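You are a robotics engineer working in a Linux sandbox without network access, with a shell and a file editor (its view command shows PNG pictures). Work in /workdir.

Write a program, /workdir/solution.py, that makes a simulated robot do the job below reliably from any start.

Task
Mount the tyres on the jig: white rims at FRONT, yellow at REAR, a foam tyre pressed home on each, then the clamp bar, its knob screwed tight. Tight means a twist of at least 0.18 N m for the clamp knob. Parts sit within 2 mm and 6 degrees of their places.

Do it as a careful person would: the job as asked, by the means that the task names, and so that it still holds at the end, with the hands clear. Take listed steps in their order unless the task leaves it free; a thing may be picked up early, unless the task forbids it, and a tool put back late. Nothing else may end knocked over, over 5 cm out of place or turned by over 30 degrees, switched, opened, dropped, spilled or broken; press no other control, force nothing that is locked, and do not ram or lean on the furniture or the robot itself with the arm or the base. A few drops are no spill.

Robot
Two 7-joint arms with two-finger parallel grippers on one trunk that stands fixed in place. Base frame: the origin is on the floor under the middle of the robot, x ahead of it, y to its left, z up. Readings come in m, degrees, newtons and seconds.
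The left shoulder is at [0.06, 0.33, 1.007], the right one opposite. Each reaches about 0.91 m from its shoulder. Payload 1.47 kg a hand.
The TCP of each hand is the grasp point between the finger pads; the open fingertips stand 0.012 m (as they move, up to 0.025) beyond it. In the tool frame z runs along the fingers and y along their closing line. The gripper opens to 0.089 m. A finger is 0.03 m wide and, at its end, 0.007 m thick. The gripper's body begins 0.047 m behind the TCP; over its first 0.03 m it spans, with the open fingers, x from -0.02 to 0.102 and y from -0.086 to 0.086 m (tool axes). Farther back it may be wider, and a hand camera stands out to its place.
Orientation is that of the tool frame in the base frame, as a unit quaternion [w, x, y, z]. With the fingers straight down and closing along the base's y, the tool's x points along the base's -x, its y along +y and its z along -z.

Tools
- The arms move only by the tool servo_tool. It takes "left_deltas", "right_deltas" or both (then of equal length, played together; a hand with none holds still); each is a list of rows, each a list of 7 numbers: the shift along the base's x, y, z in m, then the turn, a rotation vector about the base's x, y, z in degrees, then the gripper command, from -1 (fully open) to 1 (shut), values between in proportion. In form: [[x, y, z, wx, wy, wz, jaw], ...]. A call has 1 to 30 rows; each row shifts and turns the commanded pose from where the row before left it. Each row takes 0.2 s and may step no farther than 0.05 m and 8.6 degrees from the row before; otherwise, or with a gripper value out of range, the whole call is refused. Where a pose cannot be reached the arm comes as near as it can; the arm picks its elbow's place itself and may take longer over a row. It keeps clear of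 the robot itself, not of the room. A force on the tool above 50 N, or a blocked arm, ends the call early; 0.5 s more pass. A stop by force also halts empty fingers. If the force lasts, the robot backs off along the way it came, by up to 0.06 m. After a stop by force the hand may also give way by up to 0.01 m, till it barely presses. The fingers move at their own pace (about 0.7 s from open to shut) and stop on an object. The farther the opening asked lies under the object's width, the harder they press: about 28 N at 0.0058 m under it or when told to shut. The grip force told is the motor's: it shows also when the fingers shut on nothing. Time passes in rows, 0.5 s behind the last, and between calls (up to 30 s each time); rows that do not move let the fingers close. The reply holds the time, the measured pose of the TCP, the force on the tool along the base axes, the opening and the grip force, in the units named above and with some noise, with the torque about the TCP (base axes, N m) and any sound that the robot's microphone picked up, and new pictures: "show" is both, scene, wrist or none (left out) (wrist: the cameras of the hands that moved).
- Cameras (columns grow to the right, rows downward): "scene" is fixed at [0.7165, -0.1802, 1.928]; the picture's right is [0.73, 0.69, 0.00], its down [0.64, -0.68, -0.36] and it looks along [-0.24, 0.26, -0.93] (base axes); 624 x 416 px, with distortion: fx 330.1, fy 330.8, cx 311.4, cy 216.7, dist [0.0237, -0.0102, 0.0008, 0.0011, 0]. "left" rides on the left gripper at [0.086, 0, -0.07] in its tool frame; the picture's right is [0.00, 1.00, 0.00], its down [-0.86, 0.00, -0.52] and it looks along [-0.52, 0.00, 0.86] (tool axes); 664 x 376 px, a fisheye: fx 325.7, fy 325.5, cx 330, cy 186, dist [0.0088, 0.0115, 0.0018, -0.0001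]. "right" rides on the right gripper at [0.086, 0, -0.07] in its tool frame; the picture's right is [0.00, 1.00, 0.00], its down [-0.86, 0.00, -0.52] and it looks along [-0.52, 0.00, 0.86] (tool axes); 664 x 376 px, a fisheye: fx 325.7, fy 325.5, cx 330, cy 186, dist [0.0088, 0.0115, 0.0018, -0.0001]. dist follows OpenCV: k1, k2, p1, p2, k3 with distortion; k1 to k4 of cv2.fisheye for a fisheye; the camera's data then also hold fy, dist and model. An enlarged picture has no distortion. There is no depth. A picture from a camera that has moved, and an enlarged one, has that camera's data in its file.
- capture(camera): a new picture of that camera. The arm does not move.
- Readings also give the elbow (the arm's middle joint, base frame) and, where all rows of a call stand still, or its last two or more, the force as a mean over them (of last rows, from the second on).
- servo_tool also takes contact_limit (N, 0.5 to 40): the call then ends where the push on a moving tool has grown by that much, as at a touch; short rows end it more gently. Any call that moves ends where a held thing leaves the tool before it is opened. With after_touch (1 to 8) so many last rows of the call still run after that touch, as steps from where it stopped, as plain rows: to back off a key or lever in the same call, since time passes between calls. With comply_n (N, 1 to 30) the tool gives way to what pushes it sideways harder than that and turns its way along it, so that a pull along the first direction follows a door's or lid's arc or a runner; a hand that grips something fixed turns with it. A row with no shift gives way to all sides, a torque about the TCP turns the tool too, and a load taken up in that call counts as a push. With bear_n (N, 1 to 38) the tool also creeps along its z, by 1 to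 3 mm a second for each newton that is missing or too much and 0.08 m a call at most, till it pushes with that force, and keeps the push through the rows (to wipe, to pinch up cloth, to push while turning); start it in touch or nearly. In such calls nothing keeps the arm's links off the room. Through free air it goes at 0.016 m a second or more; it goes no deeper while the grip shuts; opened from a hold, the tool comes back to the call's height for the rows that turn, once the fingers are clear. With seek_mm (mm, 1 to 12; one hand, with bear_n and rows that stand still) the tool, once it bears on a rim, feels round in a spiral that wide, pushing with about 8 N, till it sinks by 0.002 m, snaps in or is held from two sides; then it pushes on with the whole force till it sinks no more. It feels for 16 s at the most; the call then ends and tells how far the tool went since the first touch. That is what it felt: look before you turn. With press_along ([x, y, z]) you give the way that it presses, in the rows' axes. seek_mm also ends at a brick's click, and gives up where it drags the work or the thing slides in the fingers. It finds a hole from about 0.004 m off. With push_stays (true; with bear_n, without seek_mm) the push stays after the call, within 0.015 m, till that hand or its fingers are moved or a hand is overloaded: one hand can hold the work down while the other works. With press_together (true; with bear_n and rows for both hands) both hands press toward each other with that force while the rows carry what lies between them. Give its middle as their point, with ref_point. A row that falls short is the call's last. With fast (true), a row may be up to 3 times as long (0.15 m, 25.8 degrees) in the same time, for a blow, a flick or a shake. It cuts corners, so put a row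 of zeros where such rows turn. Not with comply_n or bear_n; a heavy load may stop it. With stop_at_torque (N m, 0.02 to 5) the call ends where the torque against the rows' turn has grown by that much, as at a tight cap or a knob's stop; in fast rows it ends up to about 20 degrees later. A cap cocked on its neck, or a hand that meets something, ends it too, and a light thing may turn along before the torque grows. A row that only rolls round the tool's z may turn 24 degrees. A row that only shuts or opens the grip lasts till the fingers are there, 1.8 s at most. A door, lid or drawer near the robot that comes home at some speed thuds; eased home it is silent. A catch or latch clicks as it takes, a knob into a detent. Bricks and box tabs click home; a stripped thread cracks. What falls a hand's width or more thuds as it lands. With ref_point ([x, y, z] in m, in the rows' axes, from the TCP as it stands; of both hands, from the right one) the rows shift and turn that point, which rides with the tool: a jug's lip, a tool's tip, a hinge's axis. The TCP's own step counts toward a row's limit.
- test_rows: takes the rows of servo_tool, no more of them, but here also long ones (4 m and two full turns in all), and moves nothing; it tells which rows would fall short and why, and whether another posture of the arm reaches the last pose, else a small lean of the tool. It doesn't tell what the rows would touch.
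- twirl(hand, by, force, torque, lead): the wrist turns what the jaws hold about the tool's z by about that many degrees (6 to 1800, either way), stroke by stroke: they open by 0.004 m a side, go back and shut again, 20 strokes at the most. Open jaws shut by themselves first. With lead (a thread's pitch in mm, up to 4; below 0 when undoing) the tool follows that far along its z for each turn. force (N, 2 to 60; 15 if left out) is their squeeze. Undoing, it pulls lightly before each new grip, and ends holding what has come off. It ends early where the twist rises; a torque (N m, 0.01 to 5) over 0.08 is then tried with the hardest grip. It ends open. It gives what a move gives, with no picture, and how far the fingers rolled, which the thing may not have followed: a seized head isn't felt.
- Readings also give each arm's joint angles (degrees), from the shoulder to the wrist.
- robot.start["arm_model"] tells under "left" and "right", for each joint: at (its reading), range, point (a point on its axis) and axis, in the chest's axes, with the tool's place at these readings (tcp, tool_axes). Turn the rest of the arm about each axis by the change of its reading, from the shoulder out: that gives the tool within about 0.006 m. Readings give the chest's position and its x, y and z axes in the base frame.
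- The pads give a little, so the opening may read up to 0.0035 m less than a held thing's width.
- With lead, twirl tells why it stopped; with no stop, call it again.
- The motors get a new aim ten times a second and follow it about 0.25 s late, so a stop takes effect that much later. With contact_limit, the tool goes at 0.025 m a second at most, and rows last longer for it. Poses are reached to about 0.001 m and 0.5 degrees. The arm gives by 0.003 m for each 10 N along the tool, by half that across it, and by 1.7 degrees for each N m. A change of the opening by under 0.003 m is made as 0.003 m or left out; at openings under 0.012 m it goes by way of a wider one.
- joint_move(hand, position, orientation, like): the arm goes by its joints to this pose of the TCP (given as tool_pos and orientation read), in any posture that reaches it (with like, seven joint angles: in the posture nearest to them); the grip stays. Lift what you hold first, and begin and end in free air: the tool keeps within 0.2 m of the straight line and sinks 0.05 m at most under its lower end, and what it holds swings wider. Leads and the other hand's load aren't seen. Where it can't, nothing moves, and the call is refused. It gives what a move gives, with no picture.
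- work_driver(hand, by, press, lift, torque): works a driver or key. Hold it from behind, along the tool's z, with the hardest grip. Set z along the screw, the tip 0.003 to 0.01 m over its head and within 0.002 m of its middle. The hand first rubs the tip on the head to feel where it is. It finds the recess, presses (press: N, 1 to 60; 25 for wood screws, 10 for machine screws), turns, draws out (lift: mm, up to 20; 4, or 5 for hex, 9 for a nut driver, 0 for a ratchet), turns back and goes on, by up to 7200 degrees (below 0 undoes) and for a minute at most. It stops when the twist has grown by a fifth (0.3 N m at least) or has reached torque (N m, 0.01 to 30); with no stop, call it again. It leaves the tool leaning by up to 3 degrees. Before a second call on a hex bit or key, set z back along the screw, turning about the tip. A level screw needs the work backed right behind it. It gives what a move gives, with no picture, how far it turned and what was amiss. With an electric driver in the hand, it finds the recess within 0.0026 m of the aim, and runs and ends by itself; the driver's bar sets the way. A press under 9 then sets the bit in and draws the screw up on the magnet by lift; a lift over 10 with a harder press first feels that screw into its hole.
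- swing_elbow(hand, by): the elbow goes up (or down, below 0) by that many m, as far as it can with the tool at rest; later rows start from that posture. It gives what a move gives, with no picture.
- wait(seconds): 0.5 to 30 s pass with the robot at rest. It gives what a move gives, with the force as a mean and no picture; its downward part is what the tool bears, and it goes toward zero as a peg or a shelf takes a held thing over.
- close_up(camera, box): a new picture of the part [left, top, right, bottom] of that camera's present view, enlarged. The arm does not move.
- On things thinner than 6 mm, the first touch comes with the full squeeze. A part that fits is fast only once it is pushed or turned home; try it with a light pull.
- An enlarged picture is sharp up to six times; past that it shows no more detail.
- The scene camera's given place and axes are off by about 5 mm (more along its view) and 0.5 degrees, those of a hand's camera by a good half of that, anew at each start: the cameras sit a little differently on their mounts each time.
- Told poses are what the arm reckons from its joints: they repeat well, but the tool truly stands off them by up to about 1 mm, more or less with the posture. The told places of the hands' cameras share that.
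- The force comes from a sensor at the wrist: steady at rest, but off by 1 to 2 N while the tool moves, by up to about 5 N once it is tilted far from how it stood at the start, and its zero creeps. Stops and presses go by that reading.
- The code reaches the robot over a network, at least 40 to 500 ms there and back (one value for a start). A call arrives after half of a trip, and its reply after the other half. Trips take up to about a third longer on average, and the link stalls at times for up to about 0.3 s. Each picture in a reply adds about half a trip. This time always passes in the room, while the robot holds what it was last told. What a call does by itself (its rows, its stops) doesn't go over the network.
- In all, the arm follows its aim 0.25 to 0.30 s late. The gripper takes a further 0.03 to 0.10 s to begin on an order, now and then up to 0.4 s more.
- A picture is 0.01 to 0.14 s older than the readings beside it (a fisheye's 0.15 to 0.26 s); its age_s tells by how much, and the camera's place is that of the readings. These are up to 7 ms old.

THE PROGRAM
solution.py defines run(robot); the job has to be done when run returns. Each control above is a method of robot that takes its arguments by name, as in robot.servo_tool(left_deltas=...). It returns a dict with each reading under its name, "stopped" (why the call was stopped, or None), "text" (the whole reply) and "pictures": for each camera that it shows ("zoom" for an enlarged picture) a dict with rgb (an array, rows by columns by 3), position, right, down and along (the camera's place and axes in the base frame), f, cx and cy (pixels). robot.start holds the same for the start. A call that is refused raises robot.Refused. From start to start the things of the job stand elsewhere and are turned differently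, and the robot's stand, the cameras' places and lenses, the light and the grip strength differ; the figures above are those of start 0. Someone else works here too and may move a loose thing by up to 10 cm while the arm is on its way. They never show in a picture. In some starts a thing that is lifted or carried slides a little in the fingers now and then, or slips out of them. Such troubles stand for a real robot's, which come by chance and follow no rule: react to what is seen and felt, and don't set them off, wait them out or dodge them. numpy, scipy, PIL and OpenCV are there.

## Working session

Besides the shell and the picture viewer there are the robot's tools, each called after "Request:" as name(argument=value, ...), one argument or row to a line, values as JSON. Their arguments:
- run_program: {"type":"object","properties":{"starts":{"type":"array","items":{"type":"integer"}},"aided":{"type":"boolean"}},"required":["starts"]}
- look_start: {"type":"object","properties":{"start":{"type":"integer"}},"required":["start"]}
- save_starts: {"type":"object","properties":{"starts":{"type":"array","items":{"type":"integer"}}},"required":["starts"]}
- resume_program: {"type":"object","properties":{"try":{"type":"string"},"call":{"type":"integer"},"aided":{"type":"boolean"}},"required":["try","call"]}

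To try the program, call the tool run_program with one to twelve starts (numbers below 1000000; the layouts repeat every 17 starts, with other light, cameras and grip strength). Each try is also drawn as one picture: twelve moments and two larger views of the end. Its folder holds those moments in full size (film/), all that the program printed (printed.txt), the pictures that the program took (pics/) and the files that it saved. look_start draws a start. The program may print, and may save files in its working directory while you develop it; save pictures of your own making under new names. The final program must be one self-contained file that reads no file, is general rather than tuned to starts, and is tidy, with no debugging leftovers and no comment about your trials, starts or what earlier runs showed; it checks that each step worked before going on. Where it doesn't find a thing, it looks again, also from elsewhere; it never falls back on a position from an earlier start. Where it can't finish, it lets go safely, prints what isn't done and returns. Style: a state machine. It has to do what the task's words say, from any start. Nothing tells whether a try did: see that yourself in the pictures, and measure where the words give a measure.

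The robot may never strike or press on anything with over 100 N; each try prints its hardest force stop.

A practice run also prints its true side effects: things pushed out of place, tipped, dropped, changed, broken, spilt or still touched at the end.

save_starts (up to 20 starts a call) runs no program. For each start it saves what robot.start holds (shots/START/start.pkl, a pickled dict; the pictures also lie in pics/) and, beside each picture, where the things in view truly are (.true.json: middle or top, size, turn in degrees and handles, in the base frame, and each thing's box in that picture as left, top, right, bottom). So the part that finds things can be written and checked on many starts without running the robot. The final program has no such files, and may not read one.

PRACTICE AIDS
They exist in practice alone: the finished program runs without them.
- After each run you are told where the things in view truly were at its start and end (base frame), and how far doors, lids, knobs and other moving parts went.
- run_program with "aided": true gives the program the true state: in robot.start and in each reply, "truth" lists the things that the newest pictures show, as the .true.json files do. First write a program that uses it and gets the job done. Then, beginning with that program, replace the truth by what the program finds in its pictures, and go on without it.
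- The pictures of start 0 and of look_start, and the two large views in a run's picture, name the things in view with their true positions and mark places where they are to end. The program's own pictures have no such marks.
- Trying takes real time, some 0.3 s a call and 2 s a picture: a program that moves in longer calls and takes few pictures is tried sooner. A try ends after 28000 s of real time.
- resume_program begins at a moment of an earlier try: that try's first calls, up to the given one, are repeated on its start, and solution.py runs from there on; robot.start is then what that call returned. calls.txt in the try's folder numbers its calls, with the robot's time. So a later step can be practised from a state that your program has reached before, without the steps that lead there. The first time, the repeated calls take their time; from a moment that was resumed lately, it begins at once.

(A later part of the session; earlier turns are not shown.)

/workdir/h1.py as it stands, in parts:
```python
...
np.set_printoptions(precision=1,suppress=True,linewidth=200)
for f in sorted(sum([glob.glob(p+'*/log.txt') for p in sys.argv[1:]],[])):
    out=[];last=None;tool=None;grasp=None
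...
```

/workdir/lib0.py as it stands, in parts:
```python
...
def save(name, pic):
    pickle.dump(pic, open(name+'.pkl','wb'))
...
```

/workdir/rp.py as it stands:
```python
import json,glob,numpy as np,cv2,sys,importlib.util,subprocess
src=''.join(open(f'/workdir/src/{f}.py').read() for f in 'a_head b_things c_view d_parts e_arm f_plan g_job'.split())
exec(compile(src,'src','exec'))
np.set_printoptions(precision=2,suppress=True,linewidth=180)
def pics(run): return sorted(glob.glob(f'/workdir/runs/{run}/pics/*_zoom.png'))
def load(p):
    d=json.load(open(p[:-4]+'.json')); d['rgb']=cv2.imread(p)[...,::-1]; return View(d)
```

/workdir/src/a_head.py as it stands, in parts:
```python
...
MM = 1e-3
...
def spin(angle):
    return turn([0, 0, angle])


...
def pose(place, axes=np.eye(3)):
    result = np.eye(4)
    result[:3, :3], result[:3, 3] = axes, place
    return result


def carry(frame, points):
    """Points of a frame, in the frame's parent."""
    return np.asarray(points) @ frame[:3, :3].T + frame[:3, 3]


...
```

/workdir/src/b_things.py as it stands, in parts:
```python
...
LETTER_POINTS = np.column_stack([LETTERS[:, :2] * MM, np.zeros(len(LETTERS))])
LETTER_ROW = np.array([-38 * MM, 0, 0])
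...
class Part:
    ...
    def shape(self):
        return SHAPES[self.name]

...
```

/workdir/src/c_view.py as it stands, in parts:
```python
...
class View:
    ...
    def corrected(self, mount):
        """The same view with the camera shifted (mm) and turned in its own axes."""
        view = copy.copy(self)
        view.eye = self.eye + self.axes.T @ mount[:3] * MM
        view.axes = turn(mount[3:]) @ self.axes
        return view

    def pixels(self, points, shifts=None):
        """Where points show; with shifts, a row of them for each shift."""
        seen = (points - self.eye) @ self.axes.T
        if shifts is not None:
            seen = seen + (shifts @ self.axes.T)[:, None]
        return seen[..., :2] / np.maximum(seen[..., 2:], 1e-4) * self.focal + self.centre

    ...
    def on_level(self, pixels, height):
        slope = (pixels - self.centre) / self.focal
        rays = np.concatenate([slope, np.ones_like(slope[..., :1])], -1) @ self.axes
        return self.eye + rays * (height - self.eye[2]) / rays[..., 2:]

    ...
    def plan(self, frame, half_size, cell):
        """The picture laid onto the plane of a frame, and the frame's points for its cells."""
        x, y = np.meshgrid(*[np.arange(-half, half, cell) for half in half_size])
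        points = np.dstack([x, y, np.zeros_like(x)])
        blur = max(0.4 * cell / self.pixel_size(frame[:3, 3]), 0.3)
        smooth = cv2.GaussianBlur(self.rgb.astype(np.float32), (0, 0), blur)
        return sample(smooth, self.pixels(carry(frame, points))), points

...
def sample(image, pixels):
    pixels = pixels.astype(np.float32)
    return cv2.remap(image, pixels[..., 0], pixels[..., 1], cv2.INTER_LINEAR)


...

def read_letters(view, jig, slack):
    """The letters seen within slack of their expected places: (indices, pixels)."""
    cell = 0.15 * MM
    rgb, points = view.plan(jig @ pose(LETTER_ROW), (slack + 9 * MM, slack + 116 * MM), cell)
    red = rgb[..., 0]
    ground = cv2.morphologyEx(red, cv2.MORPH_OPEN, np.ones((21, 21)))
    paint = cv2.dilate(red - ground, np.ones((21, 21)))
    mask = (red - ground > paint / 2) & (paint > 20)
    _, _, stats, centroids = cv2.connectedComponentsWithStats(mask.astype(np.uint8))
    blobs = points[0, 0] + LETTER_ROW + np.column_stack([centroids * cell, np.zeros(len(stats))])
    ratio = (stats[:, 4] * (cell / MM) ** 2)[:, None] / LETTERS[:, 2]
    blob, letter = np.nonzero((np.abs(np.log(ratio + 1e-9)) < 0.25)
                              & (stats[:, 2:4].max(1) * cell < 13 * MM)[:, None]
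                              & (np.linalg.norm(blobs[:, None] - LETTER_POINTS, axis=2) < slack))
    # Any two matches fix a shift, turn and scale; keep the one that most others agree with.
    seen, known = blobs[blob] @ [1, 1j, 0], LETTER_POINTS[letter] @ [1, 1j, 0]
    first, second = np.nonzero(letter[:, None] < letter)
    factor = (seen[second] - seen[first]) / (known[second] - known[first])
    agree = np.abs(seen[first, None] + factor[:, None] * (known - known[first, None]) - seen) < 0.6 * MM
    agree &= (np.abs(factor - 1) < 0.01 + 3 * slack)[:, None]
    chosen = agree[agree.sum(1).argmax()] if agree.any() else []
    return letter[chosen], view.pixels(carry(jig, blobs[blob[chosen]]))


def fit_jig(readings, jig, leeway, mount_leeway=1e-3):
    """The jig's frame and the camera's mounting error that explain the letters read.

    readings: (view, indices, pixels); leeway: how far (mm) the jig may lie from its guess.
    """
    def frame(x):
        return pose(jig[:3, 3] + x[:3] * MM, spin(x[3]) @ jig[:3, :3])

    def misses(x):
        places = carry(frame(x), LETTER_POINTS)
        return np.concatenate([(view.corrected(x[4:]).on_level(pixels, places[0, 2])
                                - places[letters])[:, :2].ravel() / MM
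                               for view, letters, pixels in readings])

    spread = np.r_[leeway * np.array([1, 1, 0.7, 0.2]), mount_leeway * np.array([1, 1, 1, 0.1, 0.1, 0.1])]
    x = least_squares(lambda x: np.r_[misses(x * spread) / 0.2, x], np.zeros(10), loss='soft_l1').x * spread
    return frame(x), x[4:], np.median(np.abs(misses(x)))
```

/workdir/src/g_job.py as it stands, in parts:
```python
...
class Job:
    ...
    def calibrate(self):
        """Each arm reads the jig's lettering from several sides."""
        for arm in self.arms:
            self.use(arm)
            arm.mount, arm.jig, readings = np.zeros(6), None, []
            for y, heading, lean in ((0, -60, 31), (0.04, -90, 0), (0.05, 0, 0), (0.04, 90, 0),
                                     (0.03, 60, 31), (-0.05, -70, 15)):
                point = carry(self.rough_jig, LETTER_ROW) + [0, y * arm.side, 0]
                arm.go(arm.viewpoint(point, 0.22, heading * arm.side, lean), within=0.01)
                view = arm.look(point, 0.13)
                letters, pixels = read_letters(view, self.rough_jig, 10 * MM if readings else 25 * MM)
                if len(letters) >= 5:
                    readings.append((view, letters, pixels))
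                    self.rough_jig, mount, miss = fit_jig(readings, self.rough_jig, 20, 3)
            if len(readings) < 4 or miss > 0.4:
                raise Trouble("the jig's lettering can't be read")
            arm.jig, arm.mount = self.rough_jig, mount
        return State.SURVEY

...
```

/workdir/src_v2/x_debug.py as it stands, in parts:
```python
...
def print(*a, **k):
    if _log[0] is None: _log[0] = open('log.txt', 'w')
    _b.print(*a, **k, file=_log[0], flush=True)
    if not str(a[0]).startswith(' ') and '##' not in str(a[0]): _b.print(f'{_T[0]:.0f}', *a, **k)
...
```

View /workdir/v/m.png

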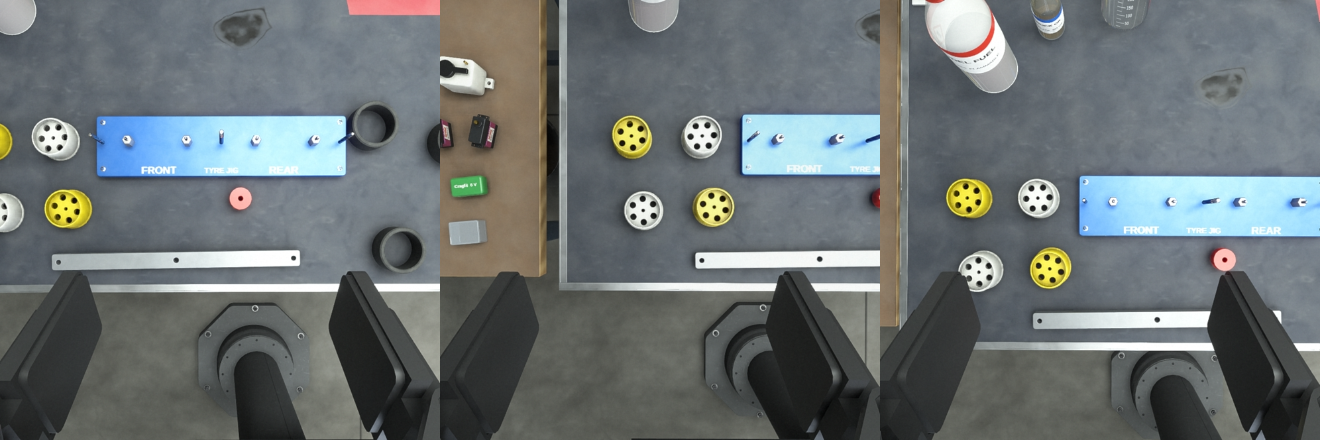

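```bash
cd /workdir; python3 - <<'E'
from rp import *
P=pics('029_start122')
jig=pose([0.58419,0.08125,0.83131],spin(0.228)); m=np.array([0.52,0.71,5.12,0.03,-0.03,0.33])
rows=[]
for p in P[1:7]:
    v=load(p).corrected(m); cell=0.15*MM
    rgb, points = v.plan(jig @ pose(LETTER_ROW), (9 * MM, 116 * MM), cell)
    red = rgb[..., 0]
    ground = cv2.morphologyEx(red, cv2.MORPH_OPEN, np.ones((21, 21)))
    paint = cv2.dilate(red - ground, np.ones((21, 21)))
    mask = (red - ground > paint / 2) & (paint > 20)
    rows+= [np.rot90(rgb).astype(np.uint8)[::-1,::-1][::1], np.rot90(np.dstack([mask*255]*3)).astype(np.uint8)[::-1,::-1]]
im=np.vstack(rows); cv2.imwrite('v/m.png',cv2.resize(im,None,fx=.7,fy=.7,interpolation=cv2.INTER_AREA)[...,::-1])
E
```

```text
(no output)
```

View /workdir/v/m.png

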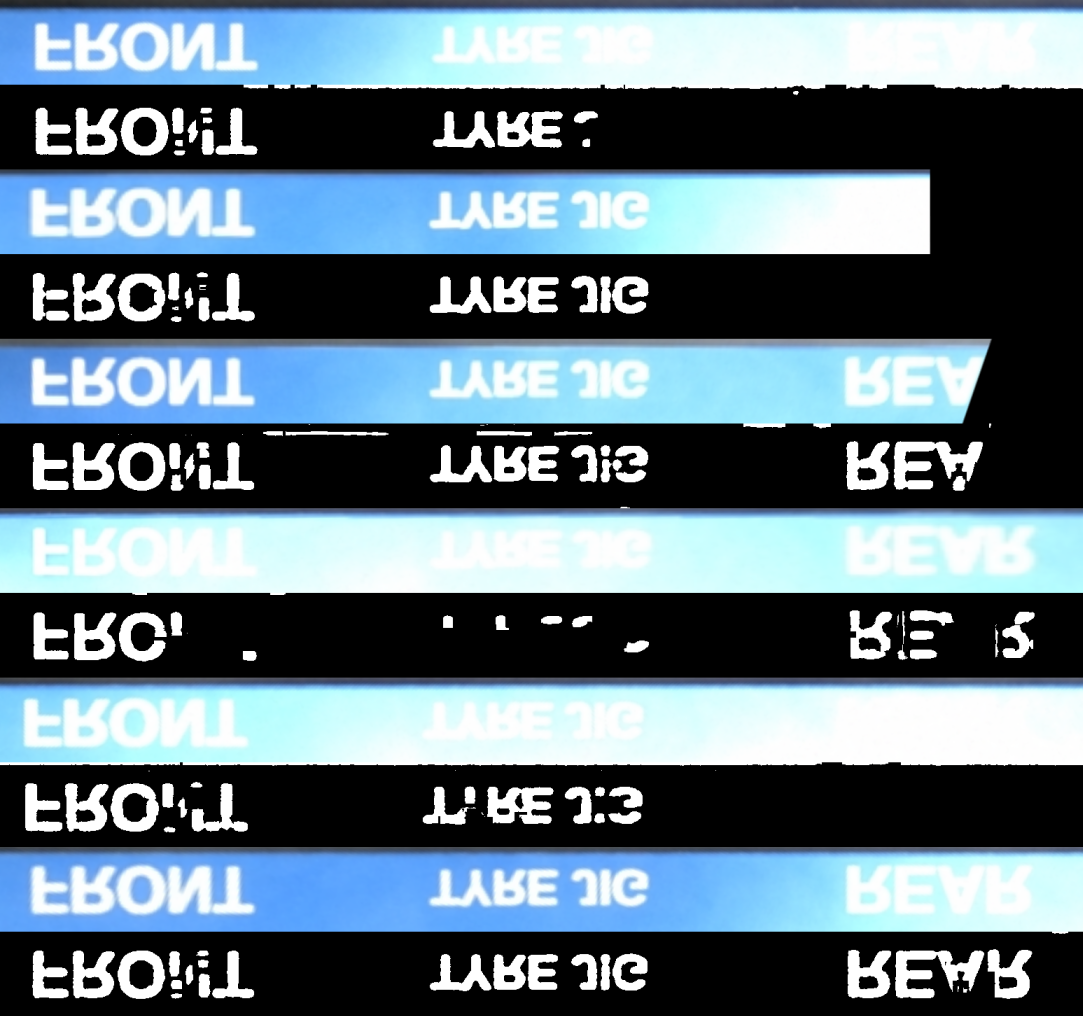

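```bash
cd /workdir; cat > ev8.py <<'E'
from rp import *
import re,inspect,pickle,os
base=open('src/c_view.py').read()
fn=base[base.index('def read_letters'):base.index('def fit_jig')]
def variant(k,th,k2=21):
    s=fn.replace('cv2.MORPH_OPEN, np.ones((21, 21))',f'cv2.MORPH_OPEN, np.ones(({k}, {k}))').replace('paint > 20',f'paint > {th}').replace('ground, np.ones((21, 21))',f'ground, np.ones(({k2}, {k2}))')
    g=dict(globals()); exec(s,g); return g['read_letters']
data=[]
for d in sorted(glob.glob('runs/02[2-9]_*')):
    if not os.path.exists(d+'/log.txt'): continue
    L=open(d+'/log.txt').read()
    cal=re.findall(r'CAL (\w+) \[(.*?)\] (\S+) \[(.*?)\]',L)
    if len(cal)<2: continue
    P=pics(d[5:]); off=14 if '122' in d else 1
    if "can't be read" in L and '122' not in d: continue
    for i,c in enumerate(cal[:2]):
        jig=pose(np.array(c[1].split(),float)*MM,spin(float(c[2])))
        data.append((d[5:],c[0],jig,[load(p) for p in P[off+6*i:off+6*i+6]]))
print(len(data))
for k,th in [(21,20),(27,20),(31,20),(27,10),(31,10),(31,6),(37,10)]:
    f=variant(k,th); N=[];M=[];J=[];B=[]
    for name,arm,jig,views in data:
        r=[(v,*f(v,jig,10*MM)) for v in views]; N.append([len(x[1]) for x in r])
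        r=[x for x in r if len(x[1])>=3]
        j,m,miss=fit_jig(r,jig,20,3); M.append(miss); J.append((j[:3,3]-jig[:3,3])*1e3)
        B.append(max(np.abs(v.corrected(m).on_level(px,j[2,3])-carry(j,LETTER_POINTS)[l]).max()*1e3 for v,l,px in r))
    N=np.array(N); print(k,th,'mean',N.mean().round(2),'<5',(N<5).sum(),'<3',(N<3).sum(),'min sum',N.sum(1).min(),'miss',np.mean(M).round(3),np.max(M).round(3),'worst',np.percentile(B,[50,90,100]),'dJ',np.std(J,0),flush=True)
E
time python3 ev8.py
```

```text
86
21 20 mean 11.76 <5 12 <3 0 min sum 24 miss 0.124 0.294 worst [ 0.65  1.17 10.05] dJ [0.07 0.11 0.36]
27 20 mean 11.83 <5 15 <3 3 min sum 16 miss 0.118 0.216 worst [ 0.63  1.24 10.67] dJ [0.1  0.1  0.29]
31 20 mean 11.45 <5 17 <3 7 min sum 12 miss 0.117 0.225 worst [0.64 1.08 8.09] dJ [0.08 0.23 1.16]
27 10 mean 11.84 <5 15 <3 3 min sum 16 miss 0.118 0.216 worst [ 0.63  1.25 10.67] dJ [0.1  0.1  0.29]
31 10 mean 11.46 <5 16 <3 7 min sum 12 miss 0.118 0.225 worst [0.64 1.16 8.09] dJ [0.08 0.23 1.14]
31 6 mean 11.47 <5 15 <3 7 min sum 12 miss 0.118 0.225 worst [0.64 1.16 8.09] dJ [0.08 0.23 1.14]
37 10 mean 11.08 <5 23 <3 9 min sum 9 miss 0.116 0.263 worst [0.63 1.1  6.07] dJ [0.22 0.15 1.15]
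real	2m41.022s
user	2m21.043s
sys	0m28.237s
```

```bash
cd /workdir; sed -i 's/^for k,th in .*/for k,th in ([] if len(sys.argv)>1 else [(21,20),(27,20)]):/' ev8.py; cat > ev9.py <<'E'
import sys; sys.argv.append('x')
exec(open('ev8.py').read())
fa,fb=variant(21,20),variant(27,20); rows=[]
for name,arm,jig,views in data:
    out=[]
    for f in (fa,fb):
        r=[(v,*f(v,jig,10*MM)) for v in views]; n=[len(x[1]) for x in r]
        j,m,miss=fit_jig([x for x in r if len(x[1])>=3],jig,20,3)
        w=[np.abs(v.corrected(m).on_level(px,j[2,3])-carry(j,LETTER_POINTS)[l]).max()*1e3 if len(l) else 0 for v,l,px in r]
        out.append((n,np.round(w,1).tolist(),round(miss,2)))
    if min(out[0][0]+out[1][0])<6 or max(out[0][1]+out[1][1])>1.5 or out[0][2]>0.2: print(name,arm,*out)
E
python3 ev9.py
```

```text
86
022_start58 right ([13, 4, 11, 13, 13, 13], [0.4, 0.4, 0.2, 0.4, 0.4, 0.3], np.float64(0.1)) ([10, 5, 12, 14, 14, 14], [0.4, 0.4, 0.2, 0.4, 0.4, 0.2], np.float64(0.1))
023_start61 right ([12, 4, 5, 5, 9, 4], [0.2, 0.3, 0.1, 0.5, 0.2, 9.4], np.float64(0.08)) ([14, 9, 5, 6, 2, 4], [0.6, 0.4, 8.0, 0.1, 5.7, 0.4], np.float64(0.12))
023_start64 left ([11, 12, 12, 8, 14, 14], [0.2, 0.2, 0.2, 0.3, 0.4, 0.5], np.float64(0.09)) ([10, 12, 13, 4, 14, 12], [0.2, 0.3, 0.2, 0.3, 0.3, 0.4], np.float64(0.07))
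026_start64 left ([11, 12, 12, 9, 14, 14], [0.4, 0.5, 0.2, 0.3, 0.4, 0.3], np.float64(0.11)) ([8, 12, 13, 5, 12, 14], [0.4, 0.3, 0.2, 0.3, 0.3, 0.3], np.float64(0.09))
026_start67 left ([14, 11, 12, 11, 14, 14], [1.0, 1.4, 0.4, 0.4, 0.4, 0.2], np.float64(0.21)) ([14, 11, 13, 10, 14, 14], [1.0, 1.3, 0.3, 0.4, 0.4, 0.3], np.float64(0.2))
027_start70 left ([14, 11, 10, 9, 13, 14], [0.8, 1.0, 0.3, 2.5, 0.7, 0.5], np.float64(0.24)) ([14, 9, 11, 6, 12, 12], [0.8, 0.9, 0.3, 3.0, 0.6, 0.4], np.float64(0.22))
027_start73 left ([5, 12, 11, 5, 11, 14], [1.4, 0.5, 0.3, 0.9, 0.2, 0.4], np.float64(0.09)) ([7, 12, 10, 4, 10, 14], [0.6, 0.4, 0.3, 1.0, 0.2, 0.4], np.float64(0.09))
027_start74 left ([11, 10, 12, 6, 13, 13], [1.0, 1.8, 0.2, 1.7, 0.3, 0.4], np.float64(0.19)) ([10, 9, 13, 5, 14, 12], [1.0, 1.7, 0.3, 1.6, 0.3, 0.5], np.float64(0.17))
027_start79 right ([13, 3, 13, 13, 7, 11], [0.2, 0.5, 0.3, 0.3, 0.2, 0.2], np.float64(0.06)) ([14, 3, 14, 10, 7, 14], [0.1, 0.5, 0.3, 0.2, 0.2, 0.2], np.float64(0.06))
028_start106 left ([11, 11, 13, 6, 11, 14], [0.8, 0.2, 0.3, 0.4, 0.3, 0.5], np.float64(0.11)) ([12, 9, 13, 4, 8, 12], [0.3, 0.1, 0.2, 0.6, 0.4, 0.5], np.float64(0.12))
028_start106 right ([12, 6, 12, 13, 4, 10], [0.3, 0.2, 0.3, 0.3, 0.4, 0.3], np.float64(0.07)) ([12, 9, 11, 10, 5, 12], [0.3, 0.2, 0.3, 0.4, 0.3, 0.3], np.float64(0.08))
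028_start110 left ([7, 10, 11, 8, 13, 13], [0.6, 0.4, 0.7, 0.7, 0.6, 0.4], np.float64(0.19)) ([5, 11, 12, 5, 14, 14], [0.7, 0.3, 0.7, 1.0, 0.6, 0.3], np.float64(0.14))
029_start117 left ([5, 3, 4, 3, 4, 5], [0.8, 10.1, 0.7, 1.4, 1.1, 2.0], np.float64(0.29)) ([5, 3, 0, 0, 3, 5], [0.3, 10.7, 0.0, 0.0, 0.2, 0.3], np.float64(0.08))
029_start120 left ([9, 10, 11, 5, 11, 12], [0.7, 0.6, 0.3, 0.6, 0.2, 0.3], np.float64(0.1)) ([7, 8, 9, 5, 10, 14], [0.6, 0.3, 0.3, 0.6, 0.2, 0.3], np.float64(0.1))
029_start120 right ([12, 10, 14, 14, 5, 13], [0.7, 0.3, 0.7, 0.2, 0.2, 0.4], np.float64(0.11)) ([14, 10, 14, 14, 3, 14], [0.8, 0.3, 0.7, 0.3, 0.4, 0.4], np.float64(0.13))
029_start122 left ([4, 9, 9, 4, 3, 10], [0.3, 0.5, 0.2, 1.1, 0.2, 0.5], np.float64(0.08)) ([3, 8, 8, 4, 3, 6], [0.2, 0.3, 0.2, 0.6, 2.5, 0.6], np.float64(0.09))
029_start123 left ([11, 9, 12, 6, 7, 9], [0.6, 0.7, 0.4, 0.4, 0.3, 0.5], np.float64(0.16)) ([14, 11, 11, 5, 6, 4], [0.3, 0.5, 0.3, 0.5, 0.2, 1.0], np.float64(0.13))
029_start123 right ([13, 8, 12, 13, 5, 13], [0.4, 0.4, 0.4, 0.3, 0.2, 0.9], np.float64(0.11)) ([14, 11, 13, 14, 6, 12], [0.3, 0.4, 0.4, 0.2, 0.6, 1.1], np.float64(0.09))
```

```bash
cd /workdir; grep CAL runs/029_start117/log.txt; grep -c "GOAL" runs/029_start117/log.txt; grep "GOAL" runs/029_start117/log.txt | awk '{printf "%s ",$2}'; echo; cat > lv.py <<'E'
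from rp import *
import re
def strips(run,arm,off=1):
    L=open(f'runs/{run}/log.txt').read()
    c=re.findall(r'CAL (\w+) \[(.*?)\] (\S+) \[(.*?)\]',L)[arm]
    jig=pose(np.array(c[1].split(),float)*MM,spin(float(c[2]))); m=np.array(c[3].split(','),float)
    rows=[]
    for p in pics(run)[off+6*arm:off+6*arm+6]:
        v=load(p).corrected(m); cell=0.15*MM
        rgb, points = v.plan(jig @ pose(LETTER_ROW), (9 * MM, 116 * MM), cell)
        red = rgb[..., 0]
        ground = cv2.morphologyEx(red, cv2.MORPH_OPEN, np.ones((21, 21)))
        paint = cv2.dilate(red - ground, np.ones((21, 21)))
        mask = (red - ground > paint / 2) & (paint > 20)
        f=lambda a: a.transpose(1,0,2)[::-1,::-1].astype(np.uint8)
        rows+= [f(rgb), f(np.dstack([mask*255]*3))]
    return np.vstack(rows)
if __name__=='__main__':
    im=strips(sys.argv[1],int(sys.argv[2]))
    cv2.imwrite('v/m.png',cv2.resize(im,None,fx=.7,fy=.7,interpolation=cv2.INTER_AREA)[...,::-1])
E
python3 lv.py 029_start117 0
```

```text
7 ## CALIBRATE white rim on the FRONT outer peg
  CAL left [684.3  29.9 832.8] 0.88 [-1.74, -1.94, 10.53, -0.25, 0.05, 0.99]
  CAL right [684.9  29.2 829.1] 0.01 [-0.76, -3.18, -0.59, 0.46, 0.18, 0.05]
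33
n4 n5 n4 n6 n6 n9 n7 n8 n12 n0 n0 n0 n0 n0 n6 n5 n5 n6 n6 n10 n10 n6 n5 n10 n4 n4 n4 n9 n9 n9 n9 n9 n6 
```

View /workdir/v/m.png

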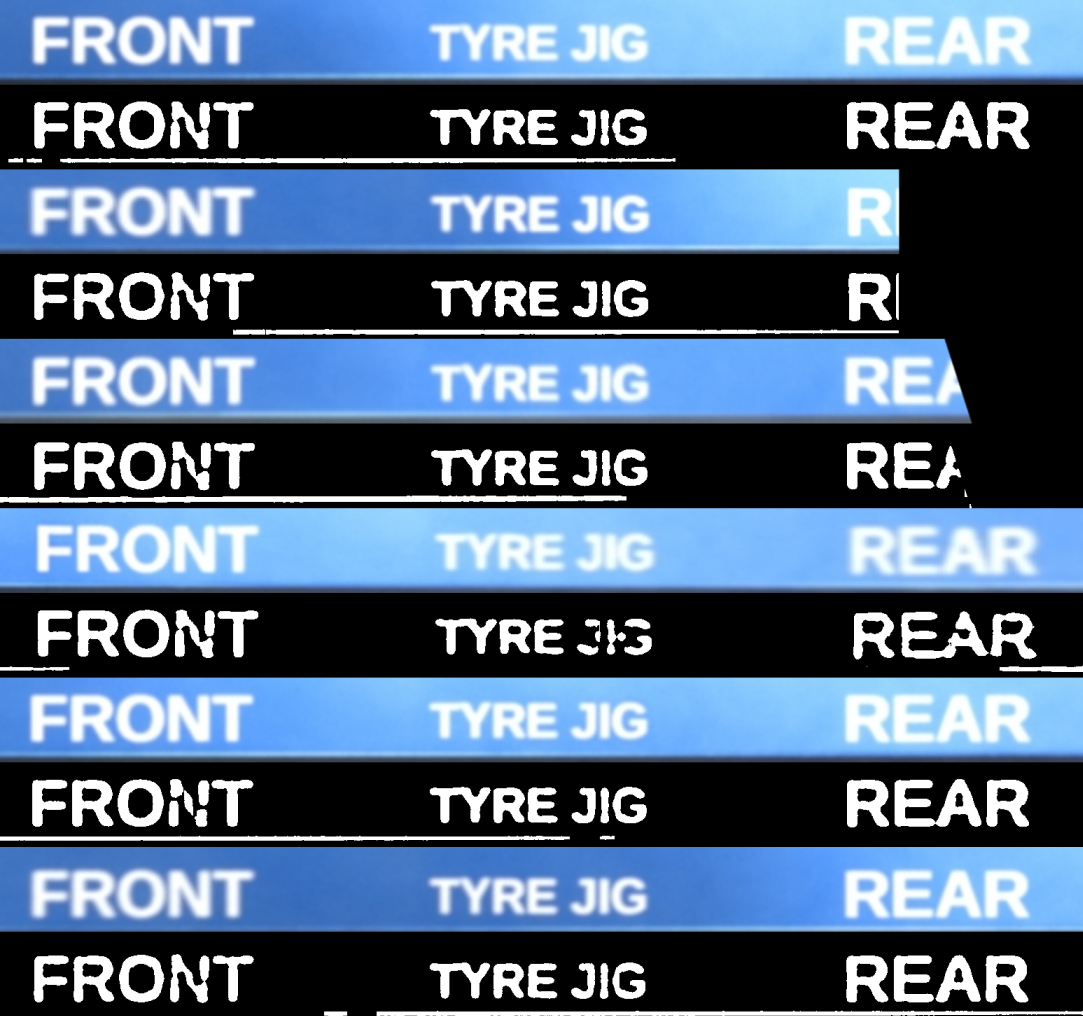

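```bash
cd /workdir; python3 -c "import cv2;print(cv2.__version__)"; cat > ev10.py <<'E'
import sys; sys.argv.append('x')
exec(open('ev8.py').read())
cell=0.1*MM; acc=[]
x,y=np.meshgrid(np.arange(-46,-29.99,0.1)*MM,np.arange(-110,115.01,0.1)*MM)
pts=np.dstack([x,y,0*x])
S=0;W=0;n=0
for name,arm,jig,views in data:
    for v in views:
        l,px=read_letters(v,jig,10*MM)
        if len(l)<14: continue
        # camera pose from the letters: refit the jig for this view alone
        j,m,miss=fit_jig([(v,l,px)],jig,20,3)
        if miss>0.05: continue
        red=sample(v.rgb.astype(np.float32),v.corrected(m).pixels(carry(j,pts)))[...,0]
        g=cv2.blur(cv2.erode(red[100:150].mean(0,keepdims=True).repeat(1,0),np.ones((1,1))),(1,1))
        ground=cv2.GaussianBlur(red[:,148:158].mean(1,keepdims=True),(0,0),30)
        top=cv2.GaussianBlur(cv2.dilate(red[:,35:130].max(1,keepdims=True),np.ones((801,1))),(0,0),30)
        if (top-ground).min()<60: continue
        S=S+(red-ground)/(top-ground); n+=1
print(n); A=S/n; np.save('avg_strip.npy',A)
im=np.clip(A.T[::-1,::-1]*255,0,255).astype(np.uint8)
parts=[im[:,20:560],im[:,820:1380],im[:,1780:2220]]
out=np.vstack([np.pad(cv2.resize(p,None,fx=2,fy=2),((0,4),(0,1120-2*p.shape[1]))) for p in parts]); cv2.imwrite('v/m.png',out)
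E
python3 ev10.py
```

```text
4.12.0
86
114
```

View /workdir/v/m.png

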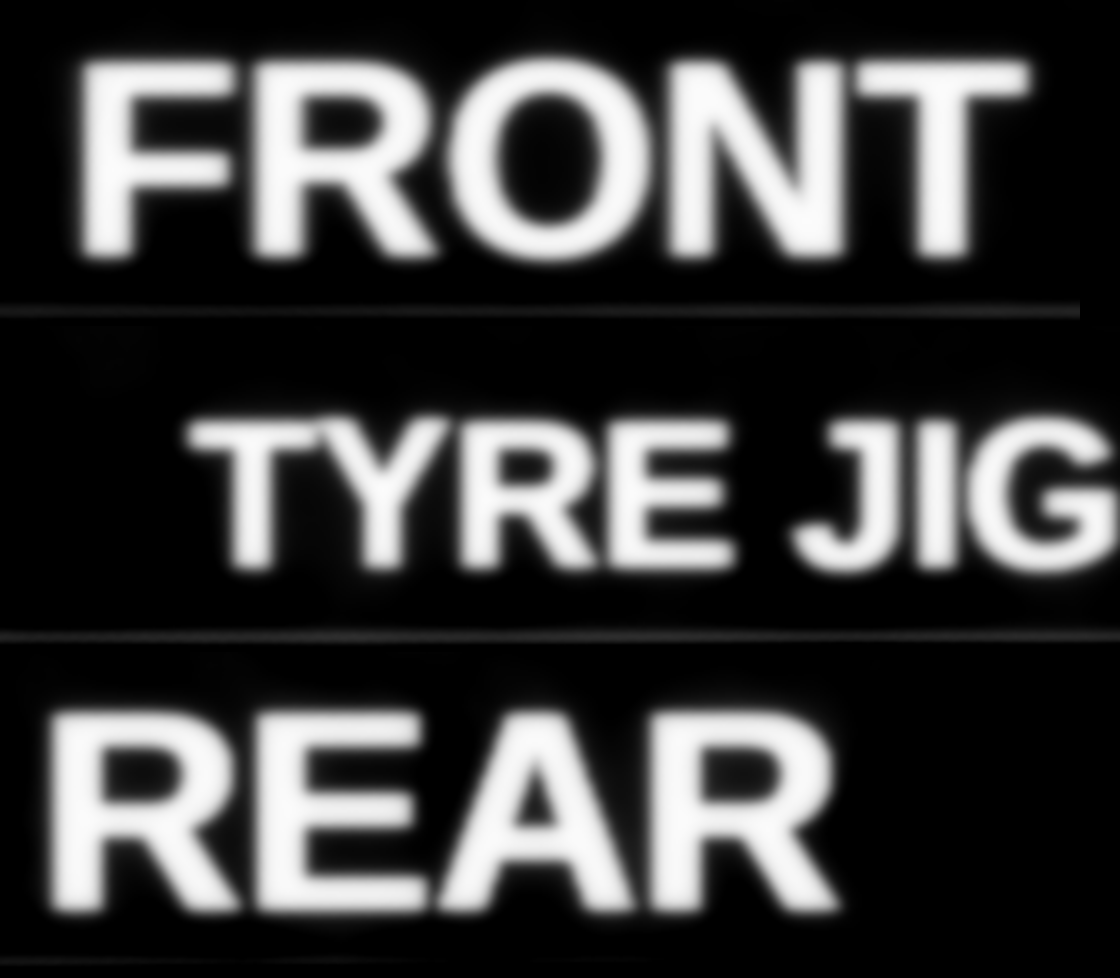

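```bash
cd /workdir; cat > fitl.py <<'E'
import numpy as np,cv2,pickle
from scipy.optimize import minimize
A=np.load('avg_strip.npy').astype(np.float32)   # rows y from -110, columns x from -46, 0.1 mm
G={'A':[(-7,-8),(0,8),(7,-8),(5,-3),(-5,-3)],
'E':[(6,8),(-5,8),(-5,0),(5,0),(-5,0),(-5,-8),(6,-8)],
'F':[(6,8),(-5,8),(-5,-8),(-5,-1),(6,-1)],
'G':[(6,5),(3,8),(-3,8),(-7,4),(-7,-4),(-3,-8),(3,-8),(7,-5),(7,-1),(2,-1)],
'I':[(0,-8),(0,8)],
'J':[(-1,8),(4,8),(4,-5),(1,-8),(-2,-8),(-4,-5)],
'N':[(-6,-8),(-6,8),(6,-8),(6,8)],
'O':[(-4,8),(4,8),(8,3),(8,-3),(4,-8),(-4,-8),(-8,-3),(-8,3),(-4,8)],
'R':[(-6,-8),(-6,8),(3,8),(7,4),(3,-1),(-6,-1),(1,-1),(7,-8)],
'T':[(-7,8),(7,8),(0,8),(0,-8)],
'Y':[(-7,8),(0,-2),(0,-8),(0,-2),(7,8)]}
L=[[c,u,x,y] for t,u,x,ys in (('FRONT',.5,-37.9,(105,95.9,85.6,75.2,65.9)),('TYREJIG',.38,-38.4,(20.3,13.8,6.8,-0.5,-9.6,-13.8,-19.2)),('REAR',.5,-37.9,(-70,-80,-89.8,-100))) for c,y in zip(t,ys)]
def image(k,W=4.2,blur=.5):
    c,u,x,y=L[k]; half=int(11*u/0.25); fine=0.05; n=(2*half+1)*5
    can=np.zeros((n,n),np.uint8)
    for c2,u2,x2,y2 in L:
        p=np.array(G[c2])[:,::-1]*[u2,-u2]+[x2-x,y2-y]
        cv2.polylines(can,[np.round(p/fine+n//2).astype(np.int32)],False,255,int(round(W*u/fine)))
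    return cv2.resize(cv2.GaussianBlur(can.astype(np.float32),(0,0),blur/fine),(2*half+1,)*2,interpolation=cv2.INTER_AREA)
def real(k,d=(0,0)):
    c,u,x,y=L[k]; half=int(11*u/0.25); g=np.arange(-half,half+1)*.25
    X,Y=np.meshgrid((x+d[0]+g+46)*10,(y+d[1]+g+110)*10)
    return cv2.remap(A,X.astype(np.float32),Y.astype(np.float32),cv2.INTER_LINEAR)
def ncc(a,b): return np.corrcoef(a.ravel(),b.ravel())[0,1]
def place():
    for k in range(len(L)):
        t=image(k); r=minimize(lambda d:-ncc(t,real(k,d)),[0,0],method='Nelder-Mead',options=dict(initial_simplex=[[0,0],[.3,0],[0,.3]],xatol=.003)); L[k][2]+=r.x[0]; L[k][3]+=r.x[1]
for _ in range(4): place()
print([round(ncc(image(k),real(k)),3) for k in range(16)])
for W in (3.8,4,4.2,4.5,4.8):
    print(W,[round(np.mean([ncc(image(k,W,b),real(k)) for k in range(16)]),4) for b in (.3,.5,.7)])
for l in L: print(l[0],round(l[2],2),round(l[3],2),end=' | ')
pickle.dump((G,L),open('glyphs.pkl','wb'))
f=lambda a: cv2.resize(np.clip(a.T[::-1,::-1],0,255).astype(np.uint8),(70,70))
cv2.imwrite('v/m.png',np.vstack([np.hstack([f(image(k)) for k in range(16)]),np.hstack([f(real(k)*255) for k in range(16)])]))
E
python3 fitl.py
```

```text
[np.float64(0.943), np.float64(0.955), np.float64(0.961), np.float64(0.947), np.float64(0.942), np.float64(0.963), np.float64(0.929), np.float64(0.94), np.float64(0.911), np.float64(0.958), np.float64(0.949), np.float64(0.929), np.float64(0.94), np.float64(0.906), np.float64(0.94), np.float64(0.937)]
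3.8 [np.float64(0.942), np.float64(0.9389), np.float64(0.9095)]
4 [np.float64(0.9459), np.float64(0.941), np.float64(0.9101)]
4.2 [np.float64(0.9487), np.float64(0.9407), np.float64(0.9075)]
4.5 [np.float64(0.9483), np.float64(0.9379), np.float64(0.9023)]
4.8 [np.float64(0.9442), np.float64(0.9329), np.float64(0.8968)]
F -37.96 105.44 | R -37.92 96.03 | O -37.91 85.58 | N -37.91 75.24 | T -37.97 65.77 | T -38.59 20.39 | Y -37.99 14.03 | R -38.46 6.79 | E -38.36 -0.28 | J -38.54 -9.38 | I -38.33 -13.75 | G -38.37 -19.15 | R -37.93 -69.93 | E -37.92 -79.61 | A -37.73 -89.72 | R -37.92 -99.89 | 
```

View /workdir/v/m.png

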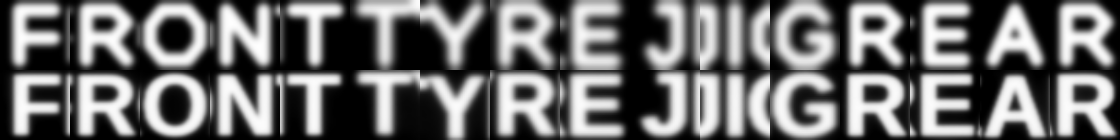

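```bash
cd /workdir; cat > fitl2.py <<'E'
src=open('fitl.py').read(); exec(src[:src.index('for _ in range(4): place()')].replace('blur=.5','blur=.35'))
def placey():
    for k in range(len(L)):
        t=image(k); ds=np.arange(-.6,.61,.02); L[k][3]+=ds[np.argmax([ncc(t,real(k,(0,d))) for d in ds])]
for l in L: l[2]=-37.92 if l[1]==.5 else -38.42
for it in range(3):
    placey(); placey()
    for c in G:
        ks=[k for k in range(16) if L[k][0]==c]; sc=lambda: sum(ncc(image(k),real(k)) for k in ks)
        best=sc()
        for p in list(dict.fromkeys(G[c])):
            for d in ((1,0),(-1,0),(0,1),(0,-1)):
                old=G[c]; q=(p[0]+d[0],p[1]+d[1]); G[c]=[q if x==p else x for x in old]; s=sc()
                if s>best+.001: best=s; p=q
                else: G[c]=old
placey(); placey()
print(np.round([ncc(image(k),real(k)) for k in range(16)],3)); 
for c in G: print(c,G[c])
x0=[l[2] for l in L]
for _ in range(4): place()
print([(l[0],round(float(l[2]),2),round(float(l[3]),2)) for l in L])
f=lambda a: cv2.resize(np.clip(a.T[::-1,::-1],0,255).astype(np.uint8),(70,70))
cv2.imwrite('v/m.png',np.vstack([np.hstack([f(image(k)) for k in range(16)]),np.hstack([f(real(k)*255) for k in range(16)])]))
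E
python3 fitl2.py
```

```text
[0.971 0.971 0.964 0.959 0.973 0.971 0.971 0.949 0.95  0.951 0.951 0.967
 0.972 0.95  0.964 0.97 ]
A [(-7, -8), (0, 9), (8, -8), (4, -3), (-5, -3)]
E [(6, 8), (-6, 8), (-5, 0), (5, 0), (-5, 0), (-6, -8), (7, -8)]
F [(6, 8), (-5, 8), (-4, -8), (-5, -1), (6, -1)]
G [(6, 6), (3, 8), (-4, 8), (-8, 3), (-7, -4), (-3, -8), (3, -8), (8, -5), (7, -1), (2, -1)]
I [(0, -8), (0, 8)]
J [(0, 8), (4, 8), (4, -6), (1, -8), (-1, -8), (-5, -6)]
N [(-7, -8), (-6, 8), (6, -8), (7, 8)]
O [(-4, 8), (4, 8), (8, 3), (8, -2), (4, -8), (-4, -8), (-8, -3), (-8, 3), (-4, 8)]
R [(-6, -8), (-6, 8), (4, 8), (8, 4), (4, -1), (-7, -1), (2, -1), (7, -8)]
T [(-7, 8), (6, 8), (0, 8), (0, -8)]
Y [(-6, 9), (0, -1), (0, -8), (0, -1), (6, 8)]
[('F', -37.94, 105.51), ('R', -37.93, 96.17), ('O', -37.92, 85.55), ('N', -37.91, 75.25), ('T', -37.96, 65.87), ('T', -38.55, 20.4), ('Y', -38.38, 13.98), ('R', -38.45, 6.85), ('E', -38.36, -0.37), ('J', -38.42, -9.31), ('I', -38.53, -13.9), ('G', -38.43, -19.17), ('R', -37.94, -69.82), ('E', -37.92, -79.76), ('A', -37.96, -89.62), ('R', -37.93, -99.74)]
```

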